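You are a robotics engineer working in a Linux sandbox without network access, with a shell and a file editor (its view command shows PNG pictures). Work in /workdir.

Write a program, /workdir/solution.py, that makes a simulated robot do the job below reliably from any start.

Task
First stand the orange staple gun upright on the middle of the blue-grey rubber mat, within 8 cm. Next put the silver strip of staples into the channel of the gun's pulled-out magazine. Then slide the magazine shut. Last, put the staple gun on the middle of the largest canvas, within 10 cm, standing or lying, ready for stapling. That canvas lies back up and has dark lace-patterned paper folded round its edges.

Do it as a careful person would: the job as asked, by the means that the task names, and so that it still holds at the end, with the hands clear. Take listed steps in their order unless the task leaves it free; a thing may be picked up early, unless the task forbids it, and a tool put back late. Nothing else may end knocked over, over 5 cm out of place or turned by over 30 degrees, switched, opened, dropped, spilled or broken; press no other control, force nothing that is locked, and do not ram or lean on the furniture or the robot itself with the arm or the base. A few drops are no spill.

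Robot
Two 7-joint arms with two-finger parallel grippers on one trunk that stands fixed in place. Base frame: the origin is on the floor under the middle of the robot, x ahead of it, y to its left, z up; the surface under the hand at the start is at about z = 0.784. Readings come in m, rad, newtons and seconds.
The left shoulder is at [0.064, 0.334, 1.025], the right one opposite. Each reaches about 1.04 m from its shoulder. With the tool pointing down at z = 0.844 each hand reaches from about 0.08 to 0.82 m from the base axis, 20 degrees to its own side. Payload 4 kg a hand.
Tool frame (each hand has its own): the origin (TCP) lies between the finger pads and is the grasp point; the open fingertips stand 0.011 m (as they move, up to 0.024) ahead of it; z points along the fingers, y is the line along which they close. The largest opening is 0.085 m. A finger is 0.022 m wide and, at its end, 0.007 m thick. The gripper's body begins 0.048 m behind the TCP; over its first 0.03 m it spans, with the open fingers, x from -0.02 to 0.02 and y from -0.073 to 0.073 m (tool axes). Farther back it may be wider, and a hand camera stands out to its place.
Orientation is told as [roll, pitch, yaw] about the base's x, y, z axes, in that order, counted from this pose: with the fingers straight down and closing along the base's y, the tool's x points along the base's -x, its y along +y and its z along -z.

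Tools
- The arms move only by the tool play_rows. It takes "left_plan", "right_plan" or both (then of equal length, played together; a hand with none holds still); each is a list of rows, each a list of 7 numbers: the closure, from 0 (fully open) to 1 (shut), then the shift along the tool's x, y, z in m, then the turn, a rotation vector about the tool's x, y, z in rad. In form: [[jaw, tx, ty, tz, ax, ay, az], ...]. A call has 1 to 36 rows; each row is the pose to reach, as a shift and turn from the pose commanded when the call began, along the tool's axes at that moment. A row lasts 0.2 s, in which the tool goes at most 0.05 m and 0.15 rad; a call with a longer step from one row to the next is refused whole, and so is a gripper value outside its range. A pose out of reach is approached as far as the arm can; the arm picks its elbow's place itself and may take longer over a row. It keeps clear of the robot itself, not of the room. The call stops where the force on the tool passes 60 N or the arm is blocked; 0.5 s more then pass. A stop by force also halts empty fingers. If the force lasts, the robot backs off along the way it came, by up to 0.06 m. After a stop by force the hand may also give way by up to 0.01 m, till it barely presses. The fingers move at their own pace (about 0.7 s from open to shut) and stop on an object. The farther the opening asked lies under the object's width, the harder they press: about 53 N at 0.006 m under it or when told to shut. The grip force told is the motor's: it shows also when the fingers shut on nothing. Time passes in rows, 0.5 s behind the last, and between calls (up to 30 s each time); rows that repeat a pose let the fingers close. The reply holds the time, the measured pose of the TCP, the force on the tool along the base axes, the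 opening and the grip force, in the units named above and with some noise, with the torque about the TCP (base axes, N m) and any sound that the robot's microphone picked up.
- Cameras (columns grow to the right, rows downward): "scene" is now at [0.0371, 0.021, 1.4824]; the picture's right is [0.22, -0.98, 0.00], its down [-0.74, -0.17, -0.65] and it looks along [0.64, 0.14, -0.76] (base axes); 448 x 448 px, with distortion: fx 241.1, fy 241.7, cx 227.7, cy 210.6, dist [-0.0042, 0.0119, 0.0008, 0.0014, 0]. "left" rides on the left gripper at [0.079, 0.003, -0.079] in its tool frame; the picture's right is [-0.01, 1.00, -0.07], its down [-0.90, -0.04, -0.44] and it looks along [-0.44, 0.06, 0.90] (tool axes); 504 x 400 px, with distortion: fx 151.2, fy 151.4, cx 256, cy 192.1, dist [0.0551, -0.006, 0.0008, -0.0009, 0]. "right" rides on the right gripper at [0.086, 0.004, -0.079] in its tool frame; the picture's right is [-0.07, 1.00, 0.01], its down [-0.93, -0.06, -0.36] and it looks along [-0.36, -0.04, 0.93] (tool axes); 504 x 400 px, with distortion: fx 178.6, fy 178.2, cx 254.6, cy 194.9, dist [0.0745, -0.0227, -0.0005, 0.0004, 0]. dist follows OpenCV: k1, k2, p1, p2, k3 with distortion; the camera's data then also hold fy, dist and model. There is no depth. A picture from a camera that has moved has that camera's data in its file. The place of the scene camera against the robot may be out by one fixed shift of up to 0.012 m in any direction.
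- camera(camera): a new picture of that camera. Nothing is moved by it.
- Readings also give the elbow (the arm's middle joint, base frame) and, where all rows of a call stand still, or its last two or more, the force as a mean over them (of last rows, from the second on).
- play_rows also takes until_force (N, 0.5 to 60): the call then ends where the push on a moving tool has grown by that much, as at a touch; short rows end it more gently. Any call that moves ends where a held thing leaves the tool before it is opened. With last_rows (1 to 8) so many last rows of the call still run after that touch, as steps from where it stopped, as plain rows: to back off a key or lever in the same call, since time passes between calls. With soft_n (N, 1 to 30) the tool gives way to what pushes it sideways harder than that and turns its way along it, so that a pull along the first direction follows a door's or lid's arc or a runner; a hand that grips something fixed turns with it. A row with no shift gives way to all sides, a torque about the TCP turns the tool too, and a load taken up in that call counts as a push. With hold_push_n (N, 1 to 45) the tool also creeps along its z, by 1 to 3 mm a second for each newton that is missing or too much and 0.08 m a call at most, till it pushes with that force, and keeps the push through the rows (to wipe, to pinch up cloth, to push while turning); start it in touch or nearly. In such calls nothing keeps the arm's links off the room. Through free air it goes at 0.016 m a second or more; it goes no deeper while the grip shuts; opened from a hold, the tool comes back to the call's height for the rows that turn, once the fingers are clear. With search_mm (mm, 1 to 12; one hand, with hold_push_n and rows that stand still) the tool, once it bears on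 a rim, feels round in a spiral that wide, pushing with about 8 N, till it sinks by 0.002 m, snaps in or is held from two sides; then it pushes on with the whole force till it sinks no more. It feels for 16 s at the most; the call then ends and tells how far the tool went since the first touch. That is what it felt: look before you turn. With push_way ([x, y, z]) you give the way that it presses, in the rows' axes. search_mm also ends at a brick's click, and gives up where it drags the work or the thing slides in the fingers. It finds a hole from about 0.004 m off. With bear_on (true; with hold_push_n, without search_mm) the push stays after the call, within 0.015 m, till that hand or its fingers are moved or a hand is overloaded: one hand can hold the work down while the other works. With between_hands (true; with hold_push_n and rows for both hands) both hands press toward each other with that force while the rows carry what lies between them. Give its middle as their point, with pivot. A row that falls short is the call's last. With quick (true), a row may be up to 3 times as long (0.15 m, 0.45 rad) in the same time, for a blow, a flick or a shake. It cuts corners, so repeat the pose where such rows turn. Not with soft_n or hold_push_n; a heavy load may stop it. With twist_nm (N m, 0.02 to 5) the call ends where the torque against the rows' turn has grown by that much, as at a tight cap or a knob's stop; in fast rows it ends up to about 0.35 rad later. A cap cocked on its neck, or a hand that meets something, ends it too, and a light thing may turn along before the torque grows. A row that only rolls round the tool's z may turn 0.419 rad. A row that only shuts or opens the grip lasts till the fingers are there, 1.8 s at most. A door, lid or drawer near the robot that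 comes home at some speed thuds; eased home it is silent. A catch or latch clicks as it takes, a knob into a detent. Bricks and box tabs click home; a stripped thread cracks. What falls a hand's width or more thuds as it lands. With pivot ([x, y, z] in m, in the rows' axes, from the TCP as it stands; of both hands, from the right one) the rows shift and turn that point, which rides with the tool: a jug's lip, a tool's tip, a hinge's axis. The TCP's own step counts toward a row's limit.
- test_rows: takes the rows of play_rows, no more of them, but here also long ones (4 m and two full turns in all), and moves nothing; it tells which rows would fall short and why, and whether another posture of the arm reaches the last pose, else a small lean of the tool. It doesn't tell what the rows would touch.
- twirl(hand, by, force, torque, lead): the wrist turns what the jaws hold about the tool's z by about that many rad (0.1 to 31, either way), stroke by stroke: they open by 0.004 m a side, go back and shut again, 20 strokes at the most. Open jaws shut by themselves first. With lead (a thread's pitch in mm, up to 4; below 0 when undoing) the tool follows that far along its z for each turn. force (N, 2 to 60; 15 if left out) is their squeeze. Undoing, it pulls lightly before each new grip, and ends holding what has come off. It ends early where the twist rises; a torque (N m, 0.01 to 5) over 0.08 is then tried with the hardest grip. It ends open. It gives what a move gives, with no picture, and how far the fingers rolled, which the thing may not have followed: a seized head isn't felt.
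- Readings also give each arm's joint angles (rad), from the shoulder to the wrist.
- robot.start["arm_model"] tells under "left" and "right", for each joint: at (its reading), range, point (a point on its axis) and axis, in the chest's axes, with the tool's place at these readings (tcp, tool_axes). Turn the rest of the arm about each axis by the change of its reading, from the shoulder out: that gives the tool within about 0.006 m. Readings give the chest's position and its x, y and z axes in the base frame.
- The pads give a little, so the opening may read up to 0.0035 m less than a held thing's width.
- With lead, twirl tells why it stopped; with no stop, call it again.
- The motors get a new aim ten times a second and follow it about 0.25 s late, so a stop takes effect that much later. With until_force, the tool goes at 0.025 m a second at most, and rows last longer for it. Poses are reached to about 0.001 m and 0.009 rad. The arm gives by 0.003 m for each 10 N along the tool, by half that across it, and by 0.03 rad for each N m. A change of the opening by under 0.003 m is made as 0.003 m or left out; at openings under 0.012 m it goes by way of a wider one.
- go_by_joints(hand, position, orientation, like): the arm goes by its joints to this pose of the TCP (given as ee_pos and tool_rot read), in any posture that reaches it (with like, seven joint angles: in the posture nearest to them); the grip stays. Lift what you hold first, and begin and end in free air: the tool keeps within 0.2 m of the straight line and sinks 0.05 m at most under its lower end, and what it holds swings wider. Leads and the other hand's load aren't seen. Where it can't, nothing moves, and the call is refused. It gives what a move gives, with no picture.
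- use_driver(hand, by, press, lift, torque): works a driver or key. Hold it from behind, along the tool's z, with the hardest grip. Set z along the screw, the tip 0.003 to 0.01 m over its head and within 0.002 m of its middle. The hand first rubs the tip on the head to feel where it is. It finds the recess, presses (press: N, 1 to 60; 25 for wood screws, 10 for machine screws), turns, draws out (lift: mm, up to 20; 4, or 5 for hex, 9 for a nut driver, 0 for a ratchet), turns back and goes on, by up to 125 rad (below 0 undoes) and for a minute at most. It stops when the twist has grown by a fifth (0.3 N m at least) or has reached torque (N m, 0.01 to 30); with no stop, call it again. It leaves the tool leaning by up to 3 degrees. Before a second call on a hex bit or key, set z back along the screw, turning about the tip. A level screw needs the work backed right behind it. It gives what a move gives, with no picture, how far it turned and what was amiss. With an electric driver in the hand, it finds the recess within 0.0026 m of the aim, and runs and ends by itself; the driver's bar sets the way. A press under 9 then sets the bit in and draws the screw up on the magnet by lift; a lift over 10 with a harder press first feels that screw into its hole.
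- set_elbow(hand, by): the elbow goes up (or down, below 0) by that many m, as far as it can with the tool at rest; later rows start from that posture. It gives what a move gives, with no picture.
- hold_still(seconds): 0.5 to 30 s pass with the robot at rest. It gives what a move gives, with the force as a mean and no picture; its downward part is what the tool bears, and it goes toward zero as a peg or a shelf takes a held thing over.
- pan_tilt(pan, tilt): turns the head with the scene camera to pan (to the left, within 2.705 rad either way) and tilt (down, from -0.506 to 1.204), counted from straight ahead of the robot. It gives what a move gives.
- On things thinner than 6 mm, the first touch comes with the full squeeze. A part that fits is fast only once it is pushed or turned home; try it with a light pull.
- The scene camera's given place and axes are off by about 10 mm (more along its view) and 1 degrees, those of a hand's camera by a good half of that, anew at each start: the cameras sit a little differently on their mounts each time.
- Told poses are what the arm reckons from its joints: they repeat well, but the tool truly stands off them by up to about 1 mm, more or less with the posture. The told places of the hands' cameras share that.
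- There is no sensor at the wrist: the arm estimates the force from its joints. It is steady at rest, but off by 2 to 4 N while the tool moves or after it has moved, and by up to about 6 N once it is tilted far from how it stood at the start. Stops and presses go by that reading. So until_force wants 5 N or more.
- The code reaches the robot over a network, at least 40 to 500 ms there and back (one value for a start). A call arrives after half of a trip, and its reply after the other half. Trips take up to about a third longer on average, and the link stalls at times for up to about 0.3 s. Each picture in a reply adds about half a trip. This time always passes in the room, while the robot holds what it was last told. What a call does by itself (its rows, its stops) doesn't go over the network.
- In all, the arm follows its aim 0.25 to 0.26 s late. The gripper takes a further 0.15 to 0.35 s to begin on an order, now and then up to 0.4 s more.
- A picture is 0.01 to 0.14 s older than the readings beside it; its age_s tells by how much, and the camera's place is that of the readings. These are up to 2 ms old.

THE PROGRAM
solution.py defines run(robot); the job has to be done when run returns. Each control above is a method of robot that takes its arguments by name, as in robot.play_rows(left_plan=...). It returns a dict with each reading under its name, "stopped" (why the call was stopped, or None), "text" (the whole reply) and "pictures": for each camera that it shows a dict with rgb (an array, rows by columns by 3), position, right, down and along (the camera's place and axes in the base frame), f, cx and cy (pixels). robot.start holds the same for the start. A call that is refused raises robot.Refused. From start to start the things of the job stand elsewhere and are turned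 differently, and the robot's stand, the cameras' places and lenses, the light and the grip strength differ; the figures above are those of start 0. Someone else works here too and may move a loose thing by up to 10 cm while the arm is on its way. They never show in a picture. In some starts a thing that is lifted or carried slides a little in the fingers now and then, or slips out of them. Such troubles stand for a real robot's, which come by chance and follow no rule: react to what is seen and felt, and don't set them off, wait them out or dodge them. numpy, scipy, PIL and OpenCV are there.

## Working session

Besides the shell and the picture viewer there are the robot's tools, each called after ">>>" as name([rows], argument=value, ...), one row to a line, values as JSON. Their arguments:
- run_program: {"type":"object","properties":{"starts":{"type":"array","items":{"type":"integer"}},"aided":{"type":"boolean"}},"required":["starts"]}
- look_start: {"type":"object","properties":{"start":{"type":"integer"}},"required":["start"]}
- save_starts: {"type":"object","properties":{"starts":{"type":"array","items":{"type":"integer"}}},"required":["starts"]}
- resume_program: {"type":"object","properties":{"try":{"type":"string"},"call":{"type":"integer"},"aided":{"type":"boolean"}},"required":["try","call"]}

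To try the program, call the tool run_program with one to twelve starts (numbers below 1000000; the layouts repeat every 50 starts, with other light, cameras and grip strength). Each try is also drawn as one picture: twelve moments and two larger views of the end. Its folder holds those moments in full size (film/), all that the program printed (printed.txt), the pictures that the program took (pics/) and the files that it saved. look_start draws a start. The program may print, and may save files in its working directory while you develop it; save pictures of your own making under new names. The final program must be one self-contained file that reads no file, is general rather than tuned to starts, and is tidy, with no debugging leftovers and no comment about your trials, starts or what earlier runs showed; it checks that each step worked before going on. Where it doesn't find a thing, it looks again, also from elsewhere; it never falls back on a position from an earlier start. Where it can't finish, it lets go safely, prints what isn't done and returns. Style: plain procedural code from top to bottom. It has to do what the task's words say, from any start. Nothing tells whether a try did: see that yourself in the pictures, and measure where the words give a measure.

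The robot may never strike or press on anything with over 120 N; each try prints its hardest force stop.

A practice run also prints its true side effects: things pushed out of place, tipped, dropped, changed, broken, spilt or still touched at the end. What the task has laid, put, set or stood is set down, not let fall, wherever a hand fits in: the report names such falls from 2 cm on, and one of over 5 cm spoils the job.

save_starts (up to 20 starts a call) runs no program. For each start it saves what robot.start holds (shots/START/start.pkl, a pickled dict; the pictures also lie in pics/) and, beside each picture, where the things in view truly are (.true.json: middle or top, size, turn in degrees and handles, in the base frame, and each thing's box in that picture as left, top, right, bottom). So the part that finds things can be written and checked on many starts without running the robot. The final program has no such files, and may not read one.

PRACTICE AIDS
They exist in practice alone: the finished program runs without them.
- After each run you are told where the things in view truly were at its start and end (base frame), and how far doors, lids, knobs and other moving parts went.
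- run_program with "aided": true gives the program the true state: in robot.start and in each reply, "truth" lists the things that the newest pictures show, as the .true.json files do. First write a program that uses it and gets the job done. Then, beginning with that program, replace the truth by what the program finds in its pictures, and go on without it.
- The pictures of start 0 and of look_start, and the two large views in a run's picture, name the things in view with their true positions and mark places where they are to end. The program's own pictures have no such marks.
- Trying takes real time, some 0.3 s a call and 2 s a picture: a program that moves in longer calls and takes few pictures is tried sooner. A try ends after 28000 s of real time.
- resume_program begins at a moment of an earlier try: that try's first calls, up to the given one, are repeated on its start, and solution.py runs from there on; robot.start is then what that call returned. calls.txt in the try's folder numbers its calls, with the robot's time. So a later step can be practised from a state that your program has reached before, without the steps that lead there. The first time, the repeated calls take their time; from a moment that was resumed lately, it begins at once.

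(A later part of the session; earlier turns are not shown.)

```bash
cd /workdir && cat p3.py
```

```text
# ---------------------------------------------------------------- moving and looking
# rig holds the robot, its newest readings, and all that has been found out so far.
# A posture is (position, axes, joint angles).

FINGERTIP = 0.024
LOADED_REACH = 0.942
SHOULDER = np.array([0.064, -0.334, 1.025])
LEFT_SHOULDER = SHOULDER * [1, -1, 1]
HOME = {"left": ([0.33, 0.52, 1.02], axes(-Z, X), [0.6, 0.07, 0.0, 1.88, 0.0, 1.2, 0.6]),
        "right": ([0.42, -0.34, 1.02], axes(-Z, X), [0.0, 0.16, 0.0, 1.77, 0.0, 1.21, 0.0])}
OUT_OF_SIDE_GRIP = [([0.7, -0.2, 1.1], axes(X, [0, -0.91, 0.42]), [0.39, 0.55, 0.02, 2.15, -0.4, -1.15, -0.98]),
                    ([0.65, -0.34, 1.08], axes([1, 0, -1], [1, -1, 1]), [-0.07, 0.21, -0.05, 1.81, 0.0, 0.33, -0.56])]
ELBOW_OUT = ([0.5, -0.36, 1.05], axes(-Z, Y), [-0.8, 0.65, -1.34, 1.43, 0.63, 1.55, 1.07])
FROM_FRONT_JOINTS = [-0.8, 1.35, -1.45, 2.0, 1.0, 0.52, 0.6]


class Setback(Exception):
    """A step didn't work out."""


def require(condition, complaint):
    if not condition:
        raise Setback(complaint)


def hand(rig, side):
    tool = Rotation.from_euler("xyz", rig.now[side + "_tool_rot"]).as_matrix() @ DOWN
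    return np.array(rig.now[side + "_ee_pos"]), tool


def play(rig, side, shift=0 * Z, spin=0 * Z, step=0.04, **stop):
    """Shifts and turns a hand along the base's axes. Returns why it was stopped, or None."""
    count = min(36, 1 + int(max(norm(shift) / step, norm(spin) / 0.13)))
    whole = (np.array([shift, spin]) @ hand(rig, side)[1]).ravel()
    rows = [[rig.jaw[side]] + (whole * k / count).tolist() for k in range(1, count + 1)]
    rig.now = rig.robot.play_rows(**{side + "_plan": rows}, **stop)
    if rig.trail[side] and (rig.now[side + "_opening"] < 0.004 or "left the tool" in str(rig.now["stopped"])):
        rig.trail[side] = []
        if side == "left":
            position, tool = hand(rig, side)
            rig.strip = flat(position) + (rig.table + STRIP_HEIGHT) * Z, unit(flat(tool[:, 0]))
            rig.face_in_doubt = True
        raise Setback(f"the {side} hand lost its hold")
    return rig.now["stopped"]


def move(rig, side, position, tool, step=0.04, slack=0.012):
    """Goes straight to a pose through free air, rolling the way round that the wrist allows."""
    here, now = hand(rig, side)
    spin = turn_of(tool @ now.T)
    roll = spin @ now[:, 2] * (1 if side == "left" else -1)
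    if abs(roll) > max(0.5, 0.9 * norm(spin)) and abs(rig.now[side + "_joint angles"][6] + roll) > np.pi + 0.1:
        spin *= 1 - 2 * np.pi / norm(spin)
    if rig.trail[side]:
        rig.trail[side].append((here, now))
    for share in ([1.0] if norm(spin) < 4.5 else [0.5, 0.5]):
        stopped = play(rig, side, share * (position - here), share * spin, step)
        require(not stopped, f"the {side} hand ran into something")
    here, now = hand(rig, side)
    require(max(norm(position - here), 0.15 * norm(turn_of(tool @ now.T))) < slack, f"the {side} hand fell short")


def settle(rig, side, position, tool):
    """Goes to a pose as exactly as the arm can. Part of each miss is chance, so only part is made up for."""
    move(rig, side, position, tool, step=0.01)
    for _ in range(4):
        here, now = hand(rig, side)
        if norm(position - here) < 0.0004 and norm(turn_of(tool @ now.T)) < 0.008:
            break
        play(rig, side, 0.6 * (position - here), 0.6 * turn_of(tool @ now.T))


def touch(rig, side, shift, force, step):
    """Moves by shift until something is in the way, and returns whether it was. A touch has to be felt twice."""
    goal = hand(rig, side)[0] + shift
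    left_to_go = np.inf
    for _ in range(8):
        stopped = play(rig, side, goal - hand(rig, side)[0], step=step, until_force=force)
        if not stopped:
            return False
        require("blocked" not in stopped, f"the {side} arm is blocked")
        before, left_to_go = left_to_go, (goal - hand(rig, side)[0]) @ unit(shift)
        if before - left_to_go < 0.0012:
            break
    return True


def rise(rig, side):
    """Lifts a hand above all that stands on the table."""
    lack = rig.table + 0.21 - hand(rig, side)[0][2]
    if lack > 0.005:
        play(rig, side, lack * Z)


def travel(rig, side, position, tool):
    """Goes up, across and down to a pose."""
    rise(rig, side)
    move(rig, side, position + max(0.0, rig.table + 0.21 - position[2]) * Z, tool)
    move(rig, side, position, tool)


def by_joints(rig, side, position, tool, joints):
    angles = Rotation.from_matrix(tool @ DOWN).as_euler("xyz")
    rig.now = rig.robot.go_by_joints(hand=side, position=np.array(position).tolist(), orientation=angles.tolist(),
                                     like=joints)
    require(not rig.now["stopped"], f"the {side} arm ran into something")


def go_home(rig, side):
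    rise(rig, side)
    position, tool = hand(rig, side)
    if side == "right" and tool[2, 2] > -0.6 and tool[2, 0] < 0.7:
        move(rig, side, np.array([min(position[0], 0.7), max(position[1], -0.02), rig.table + 0.28]), tool, slack=1)
        for posture in OUT_OF_SIDE_GRIP:
            by_joints(rig, side, *posture)
    elif side == "right" and tool[2, 2] > -0.6:
        by_joints(rig, side, *ELBOW_OUT)
    if norm(position - HOME[side][0]) > 0.005:
        by_joints(rig, side, *HOME[side])


def set_jaws(rig, side, closure):
    rig.jaw[side], rig.trail[side] = closure, []
    play(rig, side)


def grasp(rig, side):
    """Shuts the jaws and returns the width that they hold. From here on the hand's trail is kept."""
    set_jaws(rig, side, 1.0)
    require(rig.now[side + "_opening"] > 0.004, f"the {side} hand shut on nothing")
    rig.trail[side] = [hand(rig, side)]
    return rig.now[side + "_opening"]


def open_by(rig, side, spare):
    set_jaws(rig, side, max(0.0, 1 - (rig.now[side + "_opening"] + spare) / 0.085))


def release(rig, side, spare):
    """Opens the jaws by so much, and draws the hand straight back."""
    open_by(rig, side, spare)
    play(rig, side, -0.06 * hand(rig, side)[1][:, 2], step=0.015)


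def let_go(rig, side):
    """Takes what a hand holds back the way it came, sets it down, and takes the hand out of the way."""
    if rig.trail[side]:
        for pose in rig.trail[side][:0:-1]:
            move(rig, side, *pose, step=0.02, slack=1)
        touch(rig, side, -0.08 * Z, 7, 0.003)
    if hand(rig, side)[0][2] < rig.table + 0.17:
        release(rig, side, 0.009 if side == "left" else max(0.0, 0.046 - rig.now["right_opening"]))
    go_home(rig, side)


def picture(rig, side, shots=1):
    """The view of a hand's camera; the mean of several shots has less grain."""
    rig.now = rig.robot.hold_still(seconds=0.5)
    taken = [rig.robot.camera(camera=side)["pictures"][side] for _ in range(shots)]
    mean = np.mean([shot["rgb"] for shot in taken], 0).round()
    view = corrected(make_view(dict(taken[-1], rgb=mean)), rig.error[side])
    view["free"] = past_gripper(view, *hand(rig, side), rig.now[side + "_opening"])
    mark_orange(view)
    return view


def leaning(ahead, tilt):
    """A tool that points down, tilted by so many degrees toward ahead, where its camera is."""
    return axes(np.sin(np.radians(tilt)) * ahead - np.cos(np.radians(tilt)) * Z, ahead)


def look_at(rig, side, spot, distance, facing, tilt, shots=1):
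    """A hand's picture of a spot on the table, from a distance, facing and tilted by so many degrees."""
    tool = leaning(heading(np.radians(facing)), tilt)
    rig.jaw[side] = 0.0
    move(rig, side, flat(spot) + rig.table * Z - tool @ [0.08 - 0.14 * distance, 0, distance - 0.08], tool, slack=1)
    return picture(rig, side, shots)


# ---------------------------------------------------------------- finding the things

SURVEY = {"left": [((0.45, 0.12), 0.32, -80, 15), ((0.42, 0.30), 0.20, -80, 0), ((0.36, 0.25), 0.25, 0, -15),
                   ((0.58, 0.25), 0.28, 0, 30), ((0.45, 0.20), 0.20, 90, -10), ((0.42, 0.36), 0.28, 90, 20)],
          "right": [((0.52, -0.14), 0.30, 80, 20), ((0.61, -0.23), 0.30, 0, 30), ((0.47, -0.31), 0.20, 0, -15),
                    ((0.49, -0.17), 0.20, -60, -10), ((0.49, -0.23), 0.28, -80, 12)]}


def survey(rig):
    """Looks over the table with each hand, which also tells how its camera sits and how high the table is."""
    for side in HOME:
        by_joints(rig, side, *HOME[side])
    views, heights = [], []
    for side, looks in SURVEY.items():
        taken = [look_at(rig, side, *look) for look in looks]
        error, height, agreeing = calibrate(taken, rig.table)
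        require(agreeing > 40, f"the {side} camera shows too little of the table")
        rig.error[side] = rig.error[side] + error
        views += [corrected(view, error) for view in taken]
        heights.append(height)
        go_home(rig, side)
    rig.table, rig.views = np.mean(heights), views


def in_reach(spot):
    return np.clip(spot, [0.35, -0.5, 0], [1.0, 0.3, 2])


def find_gun(rig):
    """Looks for the gun where it was last seen, then all over the table. Returns the view that shows it."""
    last_seen = [at(rig.gun, GUN_MIDDLE)] if rig.gun else []
    looks = [(0.0, 0, 12), (-0.15, 70, 20), (0.0, -35, 30)]
    if rig.gun and stands(rig.gun):
        looks = looks[1:] + looks[:1]
    for spot in last_seen + [(0.5, -0.25, 0), (0.5, 0.1, 0), (0.8, 0.0, 0)]:
        for ahead, facing, tilt in looks:
            view = look_at(rig, "right", in_reach(spot) + ahead * X, 0.38, facing, tilt if spot[0] < 0.68 else 35)
            gun, match = search_gun(view, rig.table)
            if match > 0.74:
                rig.gun = gun
                return view
            if match > 0.55:
                spot = at(gun, GUN_MIDDLE)
    raise Setback("the staple gun can't be found")


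def find_flat_thing(rig, thing, x, views=()):
    """(middle, angle) of the mat or the canvas: from the views at hand, else from looks across the table at x."""
    for y, facing in product((0.0, -0.25, 0.25), (15, -25)):
        spot = np.array([x, y, rig.table + thing.height])
        if not views:
            spot = find_rectangle([look_at(rig, "right", spot, 0.42, facing, 35)], thing, spot, 0.3)[0]
            views = [look_at(rig, "right", in_reach(spot), 0.38, facing, 35)]
        middle, angle, score = find_rectangle(views, thing, spot, 0.3)
        if score > thing.least:
            return middle, angle
        views = ()
    raise Setback(f"the {thing.name} can't be found")


def follow(view, thing, place):
    """The place of the mat or the canvas, renewed if the view shows that it has been moved."""
    there, nearby = (find_rectangle([view], thing, place[0], reach) for reach in (0.01, 0.13))
    return nearby[:2] if nearby[2] > max(0.6, there[2] + 0.2) else place


def likely_strips(rig, views, centre, half):
    """(middle, direction) of what may be the strip within the left hand's reach, the likeliest first."""
    found = find_strips(views, flat(centre) + (rig.table + STRIP_HEIGHT) * Z, half, 30)
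    return [(middle, heading(angle)) for middle, angle, score in found
            if score > 0.18 and middle[0] > 0.24 and norm(flat(middle - LEFT_SHOULDER)) < 0.7][:4]


# ---------------------------------------------------------------- carrying the gun
# A grip is the pose of the right tool in the gun's own axes.

THICKNESS = 0.025
BASE_HEIGHT = 0.046
HEAD_GRIP = np.array([-0.068, 0.0, 0.065]), axes([0.927, 0, -0.375], Z)
LEVER_FROM_FRONT = np.array([-0.022, 0.0, 0.131]), HEAD_GRIP[1]
LEVER_FROM_ABOVE = np.array([-0.002, 0.0, 0.136]), axes(-Z, -X)


def upright(origin, angle):
    return origin, axes(Z, heading(angle))


def upper_side(gun):
    return np.sign(gun[1][2, 1])


def gap(points, gun, start, end):
    """Least level distance from points to a stretch of the gun's length."""
    local = within((gun[0], axes(Z, gun[1][:, 0])), np.reshape(points, (-1, 3)))
    return np.hypot(local[:, 0] - np.clip(local[:, 0], start, end), local[:, 1]).min(initial=1.0)


def room_at_strip(gun, middle, way):
    """How far the left hand stays from the standing gun as it takes the strip with its camera toward way."""
    side = np.cross(Z, way)
    body = middle + np.array([0.025 * side, -0.025 * side, -0.003 * way, 0.075 * way])
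    tips = middle + np.array([0.02 * way, -0.02 * way, 0.015 * side, -0.015 * side])
    return min(gap(body, gun, -0.08, 0.1) - 0.06, gap(tips, gun, 0.0, 0.2) - 0.018)


def place_on_mat(rig):
    """A pose near the mat's middle, magazine to the left, that both arms reach and that leaves room round it."""
    middle, angle = rig.mat
    clutter = find_clutter(rig.views, middle + 0.1 * Y)
    clutter = clutter[norm(within(rig.gun, clutter) - [0.06, 0, 0.04], axis=1) > 0.19]

    def worth(gun):
        room = min(0.03, gap(clutter, gun, -0.1, 0.24) - 0.02)
        if rig.strip:
            room += min(0.025, max(room_at_strip(gun, rig.strip[0], sign * rig.strip[1]) for sign in (1, -1)))
        cramp = max(0, 0.067 - at(gun, [0, 0.323, 0])[0]) + max(0, 0.32 - norm(at(gun, [-0.4, 0, 0.19]) - SHOULDER))
        return 3 * room - 2 * cramp - 0.5 * norm(at(gun, [0.015, 0, 0]) - middle) - 0.06 * abs(gun[1][0, 0])

    offsets = [d for d in level_grid(0 * Z, 0.05, 0.01).reshape(-1, 3)
               if norm(d) < 0.051 and abs(d @ heading(angle + np.pi / 2)) < 0.045]
    return max((upright(middle + d, a) for d, a in product(offsets, np.radians(range(70, 101, 5)))), key=worth)


def place_on_canvas(rig, grip):
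    """A pose near the canvas's middle that the loaded arm reaches and in which the gun fits inside the frame."""
    middle, angle = rig.canvas
    box = list(product((-0.093, 0.108), (-0.013, 0.013), (0.0, 0.15)))
    roll, height = (0.0, 0.0) if stands(rig.gun) else (upper_side(rig.gun) * np.pi / 2, 0.014)
    back_to_front = np.pi * (grip[1][0, 2] < 0)

    def worth(gun):
        corners = within(upright(middle, angle), at(gun, box))
        position, tool = compose(gun, grip)
        wrist = position - 0.31 * tool[:, 2]
        strain = max(0.0, norm(flat(position - SHOULDER)) - LOADED_REACH, norm(flat(wrist - SHOULDER)) - 0.69)
        off_middle = norm(flat(at(gun, GUN_MIDDLE) - middle))
        return -min(np.abs(corners[:, :2]).max(), 0.125) - 5 * strain - 0.1 * off_middle

    facings = azimuth(middle - SHOULDER) + back_to_front + np.radians(range(-20, 26, 5))
    frames = [turn(facing * Z) @ turn(roll * X) for facing in facings]
    spots = level_grid(flat(middle) + (rig.table + height) * Z, 0.06, 0.005).reshape(-1, 3)
    return max(((spot - flat(frame @ GUN_MIDDLE), frame) for spot, frame in product(spots, frames)), key=worth)


def come_up_to_gun(rig, grip, short):
    """Brings the right hand just short of a grip, and makes sure that the gun is still there."""
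    for _ in range(3):
        position, tool = compose(rig.gun, grip)
        move(rig, "right", position - short * tool[:, 2], tool)
        rig.gun, match = fit_resting_gun(picture(rig, "right"), rig.gun)
        require(match > 0.75, "the gun is no longer where it was seen")
< truncated lines 333-383 >
...([0.79 * away, -0.62 * side, 0], side * Y)


def open_round_handle(rig, grip):
    """Opens the fingers while they go back to where they first took the handle; farther up they catch on the lever."""
    rear, stages = rig.gun[1][:, 0], np.linspace(0.65, 0.46, 6)
    for _ in range(4):
        back = rig.gun[1] @ ((grip[0] - within(rig.gun, hand(rig, "right")[0])) * [1, 0, 1])
        if abs(back @ rear) < 0.006:
            return set_jaws(rig, "right", stages[-1])
        for closure in stages:
            rig.jaw["right"], rig.trail["right"] = min(closure, rig.jaw["right"]), []
            play(rig, "right", back / len(stages))
        dragged = rig.gun[0] + flat(back) / 2, rig.gun[1]
        rig.gun, _ = fit_gun(picture(rig, "right"), dragged, [0.01, 0.003, 0.002, 0.02, 0.02, 0.03])
    raise Setback("a finger is caught under the lever")


def stand_up_by_handle(rig, place):
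    """Takes the lying gun by its handle, rolls it upright and stands it at a place."""
    grip, frame = handle_grip(rig.gun), axes(Z, upper_side(rig.gun) * Y)
    rig.jaw["right"] = 0.48
    come_up_to_gun(rig, grip, 0.045)
    grip_gun(rig, grip, THICKNESS)
    play(rig, "right", 0.04 * Z, step=0.02)
    check_grip(rig)
    for stage in (([0.505, -0.19, rig.table + 0.04], turn(np.pi / 4 * Y) @ frame),
                  ([0.563, max(-0.11, place[0][1] - 0.11), rig.table + 0.045], frame),
                  (place[0] + 0.039 * Z, place[1])):
        for _ in range(3):
            carry_to(rig, *stage)
            if check_grip(rig):
                break
    lower_gun(rig, place)
    open_round_handle(rig, grip)
    leave_gun(rig, 0.0)


def level_elbow(rig):
    """Keeps the right elbow just under shoulder height: clear of the table, and with the wrist bent."""
    lack = SHOULDER[2] - 0.02 - rig.now["right_elbow"][2]
    if abs(lack) > 0.03:
        rig.now = rig.robot.set_elbow(hand="right", by=lack)


def come_from_front(rig, grip):
    """Brings the right hand before the gun's near end, with the elbow out."""
    position, tool = compose(rig.gun, grip)
    short = 0.138 + grip[0][0] if stands(rig.gun) else 0.06
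    by_joints(rig, "right", *ELBOW_OUT)
    by_joints(rig, "right", flat(position - (short + 0.05) * tool[:, 2]) + (rig.table + 0.175) * Z, tool,
              FROM_FRONT_JOINTS)
    rig.jaw["right"] = 0.2
    level_elbow(rig)
    come_up_to_gun(rig, grip, short)
    level_elbow(rig)


def carry_level(rig, grip, place):
    """Takes the gun as it stands or lies, by a grip in which it hangs level, and sets it down at a place."""
    from_front = grip is not LEVER_FROM_ABOVE
    if from_front:
        come_from_front(rig, grip)
    else:
        rig.jaw["right"] = 0.2
        come_up_to_gun(rig, grip, 0.07)
    grip_gun(rig, grip, THICKNESS if stands(rig.gun) else BASE_HEIGHT)
    play(rig, "right", 0.03 * Z, step=0.01)
    origin, frame = rig.gun
    swing = turn_of(place[1] @ frame.T)[2] * Z
    for rest in (1, 0.65, 0.3, 0):
        if from_front:
            level_elbow(rig)
        carry_to(rig, place[0] + rest * flat(origin - place[0]) + 0.055 * Z, turn(-rest * swing) @ place[1])
    lower_gun(rig, place)
    leave_gun(rig, 0.03 if stands(rig.gun) else 0.016)


# ---------------------------------------------------------------- handling the strip

LEFT_FIELD = np.array([0.5, 0.25, 0.0])
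FINE_SHOTS = 4
STRIP_JUTS = 0.004
OVER_CHANNEL = 0.152


def look_into_channel(rig):
    """Measures the standing gun from behind. Returns whether the strip lies in the channel."""
    rig.jaw["left"] = 0.0
    travel(rig, "left", at(rig.gun, [0.21, 0, 0.2]), axes(-Z, rig.gun[1][:, 0]))
    gun, match = fit_gun(picture(rig, "left"), rig.gun, [0.02, 0.02, 0.001, 0.005, 0.005, 0.05])
    require(match > 0.65, "the gun is no longer where it stood")
    gun = upright(flat(gun[0]) + rig.mat[0][2] * Z, azimuth(gun[1][:, 0]))
    move(rig, "left", at(gun, [0.165, 0, 0.08]), axes(-Z, gun[1][:, 0]))
    view = picture(rig, "left", FINE_SHOTS)
    rig.gun, score = centre_on_channel(view, gun, 0.014, 0.06)
    require(score > 1.4, "the open channel doesn't show")
    return speckle_in_channel(view, rig.gun) > 0.0057


def hover_over_strip(rig, middle, way):
    """Closes in on what may be the strip, and measures it from just above. Returns whether it is the strip."""
    def worth(d):
        room = min(room_at_strip(rig.gun, middle + k * rig.gun[1][:, 0], d) for k in (0, 0.05, 0.1, 0.2))
        return min(room, 0.03) + 0.003 * d @ heading(1.0)

    way = max((way, -way), key=worth)
    if room_at_strip(rig.gun, middle, way) < -0.025:
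        return False
    rig.jaw["left"] = 0.68
    travel(rig, "left", middle + 0.11 * Z, axes(-Z, way))
    for least, height in ((0.28, 0.04), (0.45, None)):
        middle, angle, score = find_strips([without_magazine(picture(rig, "left", FINE_SHOTS), rig.gun)], middle, 0.02)[0]
        if score < least or abs(heading(angle) @ way) < 0.9:
            return False
        way = heading(angle) * np.sign(heading(angle) @ way)
        rig.strip = middle, way
        rig.cramped = room_at_strip(rig.gun, middle, way) < 0
        require(not rig.cramped, "the strip lies too close to the gun")
        if height:
            move(rig, "left", middle + height * Z, axes(-Z, way))
    rig.face_in_doubt |= score < 0.9
    return True


def find_strip(rig):
    """Ends just above the strip. Where it isn't found, the hand looks round its last place, then farther."""
    if rig.strip and hover_over_strip(rig, *rig.strip):
        return
    last_seen = [(rig.strip[0], 0.14)] if rig.strip else []
    for centre, half in last_seen + [(at(rig.gun, [0.22, 0, 0]), 0.14), (LEFT_FIELD, 0.32)]:
        rise(rig, "left")
        looks = [(centre + (half - 0.14) * heading(np.radians(a)) / 2, 0.29, a, 5) for a in (90, 10, -70)]
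        views = [without_magazine(look_at(rig, "left", *look, FINE_SHOTS), rig.gun) for look in looks]
        if any(hover_over_strip(rig, *guess) for guess in likely_strips(rig, views, centre, half)):
            return
    raise Setback("the strip of staples can't be found")


def grasp_strip(rig):
    """Grasps the strip by its sides, with its lower half jutting out below the fingertips. Returns its width."""
    find_strip(rig)
    middle, way = rig.strip
    tool = axes(-Z, way)
    settle(rig, "left", middle + 0.005 * way + (FINGERTIP + 0.011) * Z, tool)
    require(touch(rig, "left", -0.03 * Z, 6, 0.002), "the table isn't felt under the strip")
    position = hand(rig, "left")[0]
    if abs(position[2] - FINGERTIP - rig.table) < 0.003:
        rig.gun = flat(rig.gun[0]) + (position[2] - FINGERTIP + MAT.height) * Z, rig.gun[1]
    settle(rig, "left", position + STRIP_JUTS * Z, tool)
    width = grasp(rig, "left")
    require(0.007 < width < 0.0135, "the fingers don't hold the strip by its sides")
    return width


def crown_is_up(rig):
    """Lets go of the lying strip and feels with one fingertip whether it is closed on top."""
    position, tool = hand(rig, "left")
    open_by(rig, "left", 0.007)
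    move(rig, "left", position + 0.009 * Z, tool, step=0.01)
    settle(rig, "left", position + (rig.now["left_opening"] / 2 + 0.0033) * tool[:, 1] + 0.009 * Z, tool)
    touch(rig, "left", -0.01 * Z, 6, 0.001)
    return hand(rig, "left")[0][2] > position[2] + 0.0015


def take_strip(rig):
    """Lifts the strip and takes it clear of the gun. Returns whether its crown is up."""
    right_way_up = grasp_strip(rig) > 0.0098
    if right_way_up and rig.face_in_doubt:
        closed = crown_is_up(rig)
        right_way_up = grasp_strip(rig) > 0.0098 and closed
    position, tool = hand(rig, "left")
    play(rig, "left", (rig.table + 0.067 - position[2]) * Z, step=0.015)
    u, w, height = within(rig.gun, hand(rig, "left")[0])
    if u < 0.23:
        move(rig, "left", at(rig.gun, [0.24, np.clip(w, -0.12, 0.12), height]), tool, step=0.03)
    return right_way_up


def free_spot(rig):
    """A spot on the table with room for the left hand to lean to either side."""
    clutter = find_clutter(rig.views, LEFT_FIELD)

    def room(spot):
        near_gun = gap(np.linspace(spot - 0.1 * Y, spot, 5), rig.gun, -0.1, 0.2)
        return min(0.1, near_gun, gap(clutter, upright(spot, np.pi / 2), 0.0, 0.08)) - 0.05 * norm(spot - LEFT_FIELD)

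    spots = level_grid(LEFT_FIELD, 0.2, 0.02).reshape(-1, 3)
    return max(spots[np.abs(spots[:, 0] - 0.49) < 0.1], key=room) + rig.table * Z


def roll_strip(rig):
    """Lays the held strip down where there is room, takes it by its ends and rolls it on to its next face."""
    spot, way = free_spot(rig), np.copysign(1, hand(rig, "left")[1][0, 0]) * X
    first, last, pinch = leaning(-Y, -17), leaning(-Y, 70), [-0.004, 0, 0.021]
    move(rig, "left", spot + 0.005 * way + 0.067 * Z, axes(-Z, way), step=0.03)
    require(touch(rig, "left", -0.05 * Z, 6, 0.003), "the table isn't felt under the strip")
    spot = hand(rig, "left")[0] - 0.005 * way - (FINGERTIP + STRIP_JUTS) * Z
    rig.strip, rig.face_in_doubt = (spot + STRIP_HEIGHT * Z, way), True
    release(rig, "left", 0.015)
    rig.jaw["left"] = 0.05
    move(rig, "left", spot + 0.04 * Z - first @ pinch, first)
    settle(rig, "left", spot + 0.004 * Z - first @ pinch, first)
    require(grasp(rig, "left") > 0.05, "the fingers don't hold the strip by its ends")
    for tool in (first, last):
        move(rig, "left", spot + 0.02 * Z - tool @ pinch, tool, step=0.01)
    require(touch(rig, "left", -0.03 * Z, 6, 0.002), "the table isn't felt under the strip")
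    open_by(rig, "left", 0.012)
    play(rig, "left", 0.06 * Z)


def seat_strip(rig):
    """Brings the strip in from behind the magazine, lines it up by sight and lets go once it is in the channel."""
    height, tool = within(rig.gun, hand(rig, "left")[0])[2], axes(-Z, rig.gun[1][:, 0])
    move(rig, "left", at(rig.gun, [0.24, 0, height]), tool, step=0.03)
    for aside in (0.0, 0.0, 0.001, -0.001):
        move(rig, "left", at(rig.gun, [OVER_CHANNEL, 0, height]), tool, step=0.02)
        view = picture(rig, "left", FINE_SHOTS)
        outline = at(hand(rig, "left"), list(product((-0.04, 0.03), (-0.0065, 0.0065), (0.02, 0.028))))
        cv2.fillConvexPoly(view["free"], cv2.convexHull(np.round(project(view, outline)).astype(np.int32)), 0)
        rig.gun, score = centre_on_channel(view, rig.gun, 0.005, 0.0)
        require(score > 1.1, "the channel doesn't show under the strip")
        seat = at(rig.gun, [OVER_CHANNEL, aside, WALL_TOP + FINGERTIP + 0.0005])
        settle(rig, "left", seat + (STRIP_JUTS + 0.002) * Z, tool)
        touch(rig, "left", (seat[2] - hand(rig, "left")[0][2]) * Z, 7, 0.001)
        if hand(rig, "left")[0][2] < seat[2] + 0.0012:
            return release(rig, "left", 0.009)
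    raise Setback("the strip doesn't sink into the channel")


# ---------------------------------------------------------------- the job

def ready_on_mat(rig):
    """Whether the gun stands on the mat's middle with its magazine toward the left hand."""
    return stands(rig.gun) and norm(flat(rig.gun[0] - rig.mat[0])) < 0.07 and rig.gun[1][1, 0] > 0.85


def bring_to_mat(rig):
    origin, frame = place_on_mat(rig)
    if stands(rig.gun):
        carry_level(rig, LEVER_FROM_ABOVE, (origin, frame))
    else:
        stand_up_by_handle(rig, (origin, frame if upper_side(rig.gun) > 0 else turn(np.pi * Z) @ frame))


def stand_gun_on_mat(rig):
    for _ in range(4):
        rig.mat = follow(find_gun(rig), MAT, rig.mat)
        if ready_on_mat(rig) and not rig.cramped:
            return go_home(rig, "right")
        bring_to_mat(rig)
        rig.cramped = False
    raise Setback("the gun doesn't stand on the middle of the mat")


def load_strip(rig):
    if look_into_channel(rig):
        return
    for _ in range(9):
        if take_strip(rig):
            seat_strip(rig)
            return require(look_into_channel(rig), "the strip doesn't lie flat in the channel")
        roll_strip(rig)
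    raise Setback("the strip doesn't come to lie with its crown up")


def shut_magazine(rig):
    """The right hand holds the gun's head while the left fingertips push the magazine's cap home."""
    gun, rear = rig.gun, rig.gun[1][:, 0]
    come_from_front(rig, HEAD_GRIP)
    tool = axes(-0.927 * Z - 0.375 * rear, rear)
    edge = tool @ [-0.011, 0, FINGERTIP]
    rig.jaw["left"] = 1.0
    move(rig, "left", at(gun, [0.215, 0, 0.05]) - edge, tool)
    move(rig, "left", at(gun, [0.215, 0, 0.014]) - edge, tool, step=0.015)
    grip_gun(rig, HEAD_GRIP, THICKNESS)
    for end, force in ((0.108, 15), (0.103, 25), (0.095, 45)):
        play(rig, "left", (end - within(gun, hand(rig, "left")[0] + edge)[0]) * rear, step=0.005, until_force=force)
        rig.shut = "click" in rig.now["text"]
        if rig.shut:
            break
    play(rig, "left", 0.06 * rear, step=0.02)
    leave_gun(rig, 0.03)
    require(rig.shut, "the magazine didn't click shut")


def put_gun_on_canvas(rig):
    rig.canvas = find_flat_thing(rig, CANVAS, 0.83)
    for _ in range(5):
        rig.canvas = follow(find_gun(rig), CANVAS, rig.canvas)
        if norm(flat(at(rig.gun, GUN_MIDDLE) - rig.canvas[0])) < 0.085:
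            return go_home(rig, "right")
        outward = flat(rig.gun[0] - SHOULDER)
        if outward @ rig.gun[1][:, 0] > 0 if stands(rig.gun) else norm(outward) > 0.62:
            grip = LEVER_FROM_FRONT if stands(rig.gun) else base_grip(rig.gun)
            carry_level(rig, grip, place_on_canvas(rig, grip))
        else:
            bring_to_mat(rig)
    raise Setback("the gun isn't on the middle of the canvas")


def do_job(rig):
    if not rig.views:
        survey(rig)
        rig.strip = next(iter(likely_strips(rig, rig.views, LEFT_FIELD, 0.32)), None)
    if not rig.mat:
        rig.mat = find_flat_thing(rig, MAT, 0.47, rig.views)
    if not rig.shut:
        rig.done = 0
        stand_gun_on_mat(rig)
        rig.done = 1
        load_strip(rig)
        rig.done = 2
        shut_magazine(rig)
    rig.done = 3
    put_gun_on_canvas(rig)


def run(robot):
    rig = SimpleNamespace(robot=robot, now=robot.start, table=0.784, jaw={"left": 0.0, "right": 0.0},
                          trail={"left": [], "right": []}, error=dict.fromkeys(HOME, np.zeros(6)),
                          views=[], strip=None, mat=None, canvas=None, gun=None, grip=None,
                          face_in_doubt=False, cramped=False, shut=False, done=0)
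    steps = ["standing the gun on the mat", "loading the strip", "shutting the magazine", "putting the gun on the canvas"]
    for _ in range(8):
        try:
            return do_job(rig)
        except (Setback, robot.Refused) as why:
            print(f"Setback while {steps[rig.done]}: {why}")
        for side in ("left", "right", "left", "right"):
            try:
                let_go(rig, side)
            except (Setback, robot.Refused) as why:
                print(f"While taking the {side} hand away: {why}")
    print("Not done: " + ", ".join(steps[rig.done:]))
```

```bash
cd /workdir && sed -n 325,390p p3.py; cat dbg.py; cat sm.sh lg.sh pre.py
```

```text
def come_up_to_gun(rig, grip, short):
    """Brings the right hand just short of a grip, and makes sure that the gun is still there."""
    for _ in range(3):
        position, tool = compose(rig.gun, grip)
        move(rig, "right", position - short * tool[:, 2], tool)
        rig.gun, match = fit_resting_gun(picture(rig, "right"), rig.gun)
        require(match > 0.75, "the gun is no longer where it was seen")
        if norm(at(rig.gun, grip[0]) - position) < 0.004:
            break


def grip_gun(rig, grip, width):
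    blocked = touch(rig, "right", at(rig.gun, grip[0]) - hand(rig, "right")[0], 10, 0.005)
    require(not blocked or norm(at(rig.gun, grip[0]) - hand(rig, "right")[0]) < 0.004, "the fingers met something")
    require(abs(grasp(rig, "right") - width) < 0.007, "the fingers didn't get round the gun")
    rig.grip = grip


def held_gun(rig):
    return compose(hand(rig, "right"), inverse(rig.grip))


def check_grip(rig):
    """Looks how the handle sits in the fingers now. Returns whether it has stayed put."""
    view = picture(rig, "right")
    before = held_gun(rig)
    gun, match = fit_gun(view, before, [0.008, 0.008, 0.003, 0.15, 0.08, 0.15], at(rig.grip, [0, 0, 0.005]))
    if match < 0.6:
        return True
    rig.grip = compose(inverse(gun), hand(rig, "right"))
    return norm(gun[0] - before[0]) < 0.007 and norm(turn_of(gun[1] @ before[1].T)) < 0.07


def carry_to(rig, origin, frame):
    move(rig, "right", *compose((origin, frame), rig.grip), step=0.025)


def lower_gun(rig, place):
    require(touch(rig, "right", (place[0][2] - 0.015 - held_gun(rig)[0][2]) * Z, 7, 0.003), "nothing bears the gun")
    rig.gun = held_gun(rig)


def leave_gun(rig, spare):
    release(rig, "right", spare)
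    for side in HOME:
        go_home(rig, side)


def handle_grip(gun):
    """The grip on the lying gun's handle from straight above."""
    side = upper_side(gun)
    return np.array([0.008, side * 0.013, 0.09]), axes(-side * Y, side * np.array([-0.906, 0, 0.423]))


def base_grip(gun):
    """The grip on the lying gun's base, with the fingers slanting away from the robot so that they reach far."""
    side, away = upper_side(gun), np.sign((gun[0] - SHOULDER) @ gun[1][:, 0])
    return np.array([-0.012, side * 0.012, 0.0235]), axes([0.79 * away, -0.62 * side, 0], side * Y)


def open_round_handle(rig, grip):
    """Opens the fingers while they go back to where they first took the handle; farther up they catch on the lever."""
    rear, stages = rig.gun[1][:, 0], np.linspace(0.65, 0.46, 6)
    for _ in range(4):
        back = rig.gun[1] @ ((grip[0] - within(rig.gun, hand(rig, "right")[0])) * [1, 0, 1])


import pickle, time, traceback
np.set_printoptions(precision=4, suppress=True, linewidth=220)
def _f(x):
    if isinstance(x, dict): return 'view%s' % x.get('n', '') if 'rgb' in x else 'dict'
    if isinstance(x, (tuple, list)): return '(' + ' '.join(_f(y) for y in x) + ')'
    if isinstance(x, np.ndarray):
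        if x.shape == (3, 3): return 'rpy' + str(np.round(Rotation.from_matrix(x).as_euler('xyz', degrees=True), 1))
        return str(x) if x.size < 9 else 'arr%d' % len(x)
    if isinstance(x, float): return '%.4f' % x
    return str(x)
class Spy:
    def __init__(s, robot): s.r = robot; s.start = robot.start; s.Refused = robot.Refused; s.n = 0; s.last = robot.start; s.stack = []
    def __getattr__(s, name):
        def call(**kw):
            if 'HOOK' in globals(): HOOK(s, name, kw)
            try: r = getattr(s.r, name)(**kw)
            except s.Refused as e: print('REFUSED', name, {k: v for k, v in kw.items() if 'plan' not in k}, e); raise
            s.n += 1
            if name == 'camera':
                d = dict(s.last); d.update(r); d['error'] = dict(s.rig.error); d['table'] = s.rig.table
                pickle.dump(d, open('s%03d_%s.pkl' % (s.n, s.stack[-1] if s.stack else ''), 'wb'))
                if 'truth' in r:
                    t = r['truth']; T = {x['name']: x for x in (t.get('things', t) if isinstance(t, dict) else t)}
                    o = ''
                    if all(k in T for k in ('staple gun', 'staple magazine', 'staple gun lever')):
                        U = unit(T['staple magazine']['axis']); V = unit(np.cross(U, T['staple gun lever']['axis']))
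                        o += _f((np.array(T['staple gun']['centre']) - 0.0595 * V, np.column_stack([U, np.cross(V, U), V])))
                    for k in ('strip of staples', 'silicone iron rest', 'large canvas'):
                        if k in T: o += ' %s %s %s/%s' % (k[:5], T[k]['centre'], T[k]['yaw'], T[k].get('tilt'))
                    print('   %d pic %s TRUE %s' % (s.n, kw['camera'], o))
                return r
            s.last = r
            h = kw.get('hand') or ('left' if 'left_plan' in kw else 'right' if 'right_plan' in kw else None)
            if h and name != 'test_rows':
                print('   %d %s %s t%.0f %s F%s o%.4f/%.0f q%s el%.2f %s %s %s' % (s.n, name[:6], h[0].upper(), r['time_s'], r[h + '_ee_pos'], r[h + '_ft_force'], r[h + '_opening'], r[h + '_finger_force'], np.round(r[h + '_joint angles'], 2), r[h + '_elbow'][2], kw.get('until_force', ''), (r['stopped'] or '')[:70], [x for x in r['text'].split('\n') if 'heard' in x] or ''))
            return r
        return call
def _wrap(name):
    g = globals(); f = g[name]
    def w(*a, **k):
        if a and isinstance(a[0], SimpleNamespace): SPY.rig = a[0]
        SPY.stack.append(name); t = time.process_time()
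        try: r = f(*a, **k)
        finally: SPY.stack.pop()
        print('>', '/'.join(SPY.stack[-1:] + [name]), _f(r), '%.1fs' % (time.process_time() - t)); return r
    g[name] = w
for _n in '''survey calibrate search_gun fit_resting_gun find_rectangle find_strips centre_on_channel speckle_in_channel find_gun find_flat_thing follow place_on_mat place_on_canvas
 crown_is_up free_spot roll_strip come_up_to_gun check_grip leave_gun look_into_channel hover_over_strip find_strip take_strip seat_strip shut_magazine put_gun_on_canvas let_go do_job'''.split(): _wrap(_n)
_fit = fit_gun
def fit_gun(*a, **k):
    r = _fit(*a, **k)
    if SPY.stack[-1] != 'fit_resting_gun': print('> fit', SPY.stack[-1], _f(r), 'guess', _f(a[1]))
    return r
_frg = fit_resting_gun
def fit_resting_gun(view, guess):
    if SPY.stack[-1] != 'search_gun': return _frg(view, guess)
    import io, contextlib
    with contextlib.redirect_stdout(io.StringIO()): return _frg(view, guess)
_run = run
def run(robot):
    global SPY
    SPY = Spy(robot); pickle.dump(robot.start, open('start.pkl', 'wb'))
    try: _run(SPY)
    except Exception: print(traceback.format_exc())
    print('END t', SPY.last['time_s'], 'calls', SPY.n)
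    print(' ' * 2600)
#!/bin/bash
# summary of runs
for d in $(ls -d /workdir/runs/$1_* | sort -t t -k3 -n); do echo "== $(basename $d)"; grep -E "^(Setback|While|Not done|END|Traceback|REFUSED|[A-Za-z]*Error)" $d/printed.txt | cut -c1-220; done
#!/bin/bash
# lg.sh run from to : compact log between call numbers
awk -v a=$2 -v b=$3 '/^   [0-9]+ /{n=$1} n>=a && n<=b' /workdir/runs/$1/printed.txt | sed 's/ silic.*large/ large/; s/strip \[[^]]*\] [^ ]*//; s/play_r //; s/stopped in row/row/; s/ (right hand)//; s/ (left hand)//' | grep -v -E "^> .* (None|view|True|False) [0-9.]*s$" | cut -c1-${4:-190}
# usage: pre.py run > prelude that defines prepare(rig)
import sys,glob,pickle,numpy as np
run='runs/'+sys.argv[1]
r=pickle.load(open(sorted(glob.glob(run+'/s[0-9]*.pkl'))[-1],'rb'))
print(f'''

def prepare(rig):
    SPY.rig = rig; SPY.stack.append('x')
    rig.error = {{k: np.array(v) for k, v in { {k:v.tolist() for k,v in r['error'].items()} }.items()}}
    rig.table = {float(r['table'])}
    rig.now = rig.robot.hold_still(seconds=0.5)


def true_gun(rig, cam='left'):
    r = rig.robot.camera(camera=cam)
    t = r['truth']; T = {{x['name']: x for x in (t.get('things', t) if isinstance(t, dict) else t)}}
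    U = unit(T['staple magazine']['axis']); V = unit(np.cross(U, T['staple gun lever']['axis']))
    print('LEVER', T['staple gun lever'].get('now'))
    return np.array(T['staple gun']['centre']) - 0.0595 * V, np.column_stack([U, np.cross(V, U), V])
''')
```

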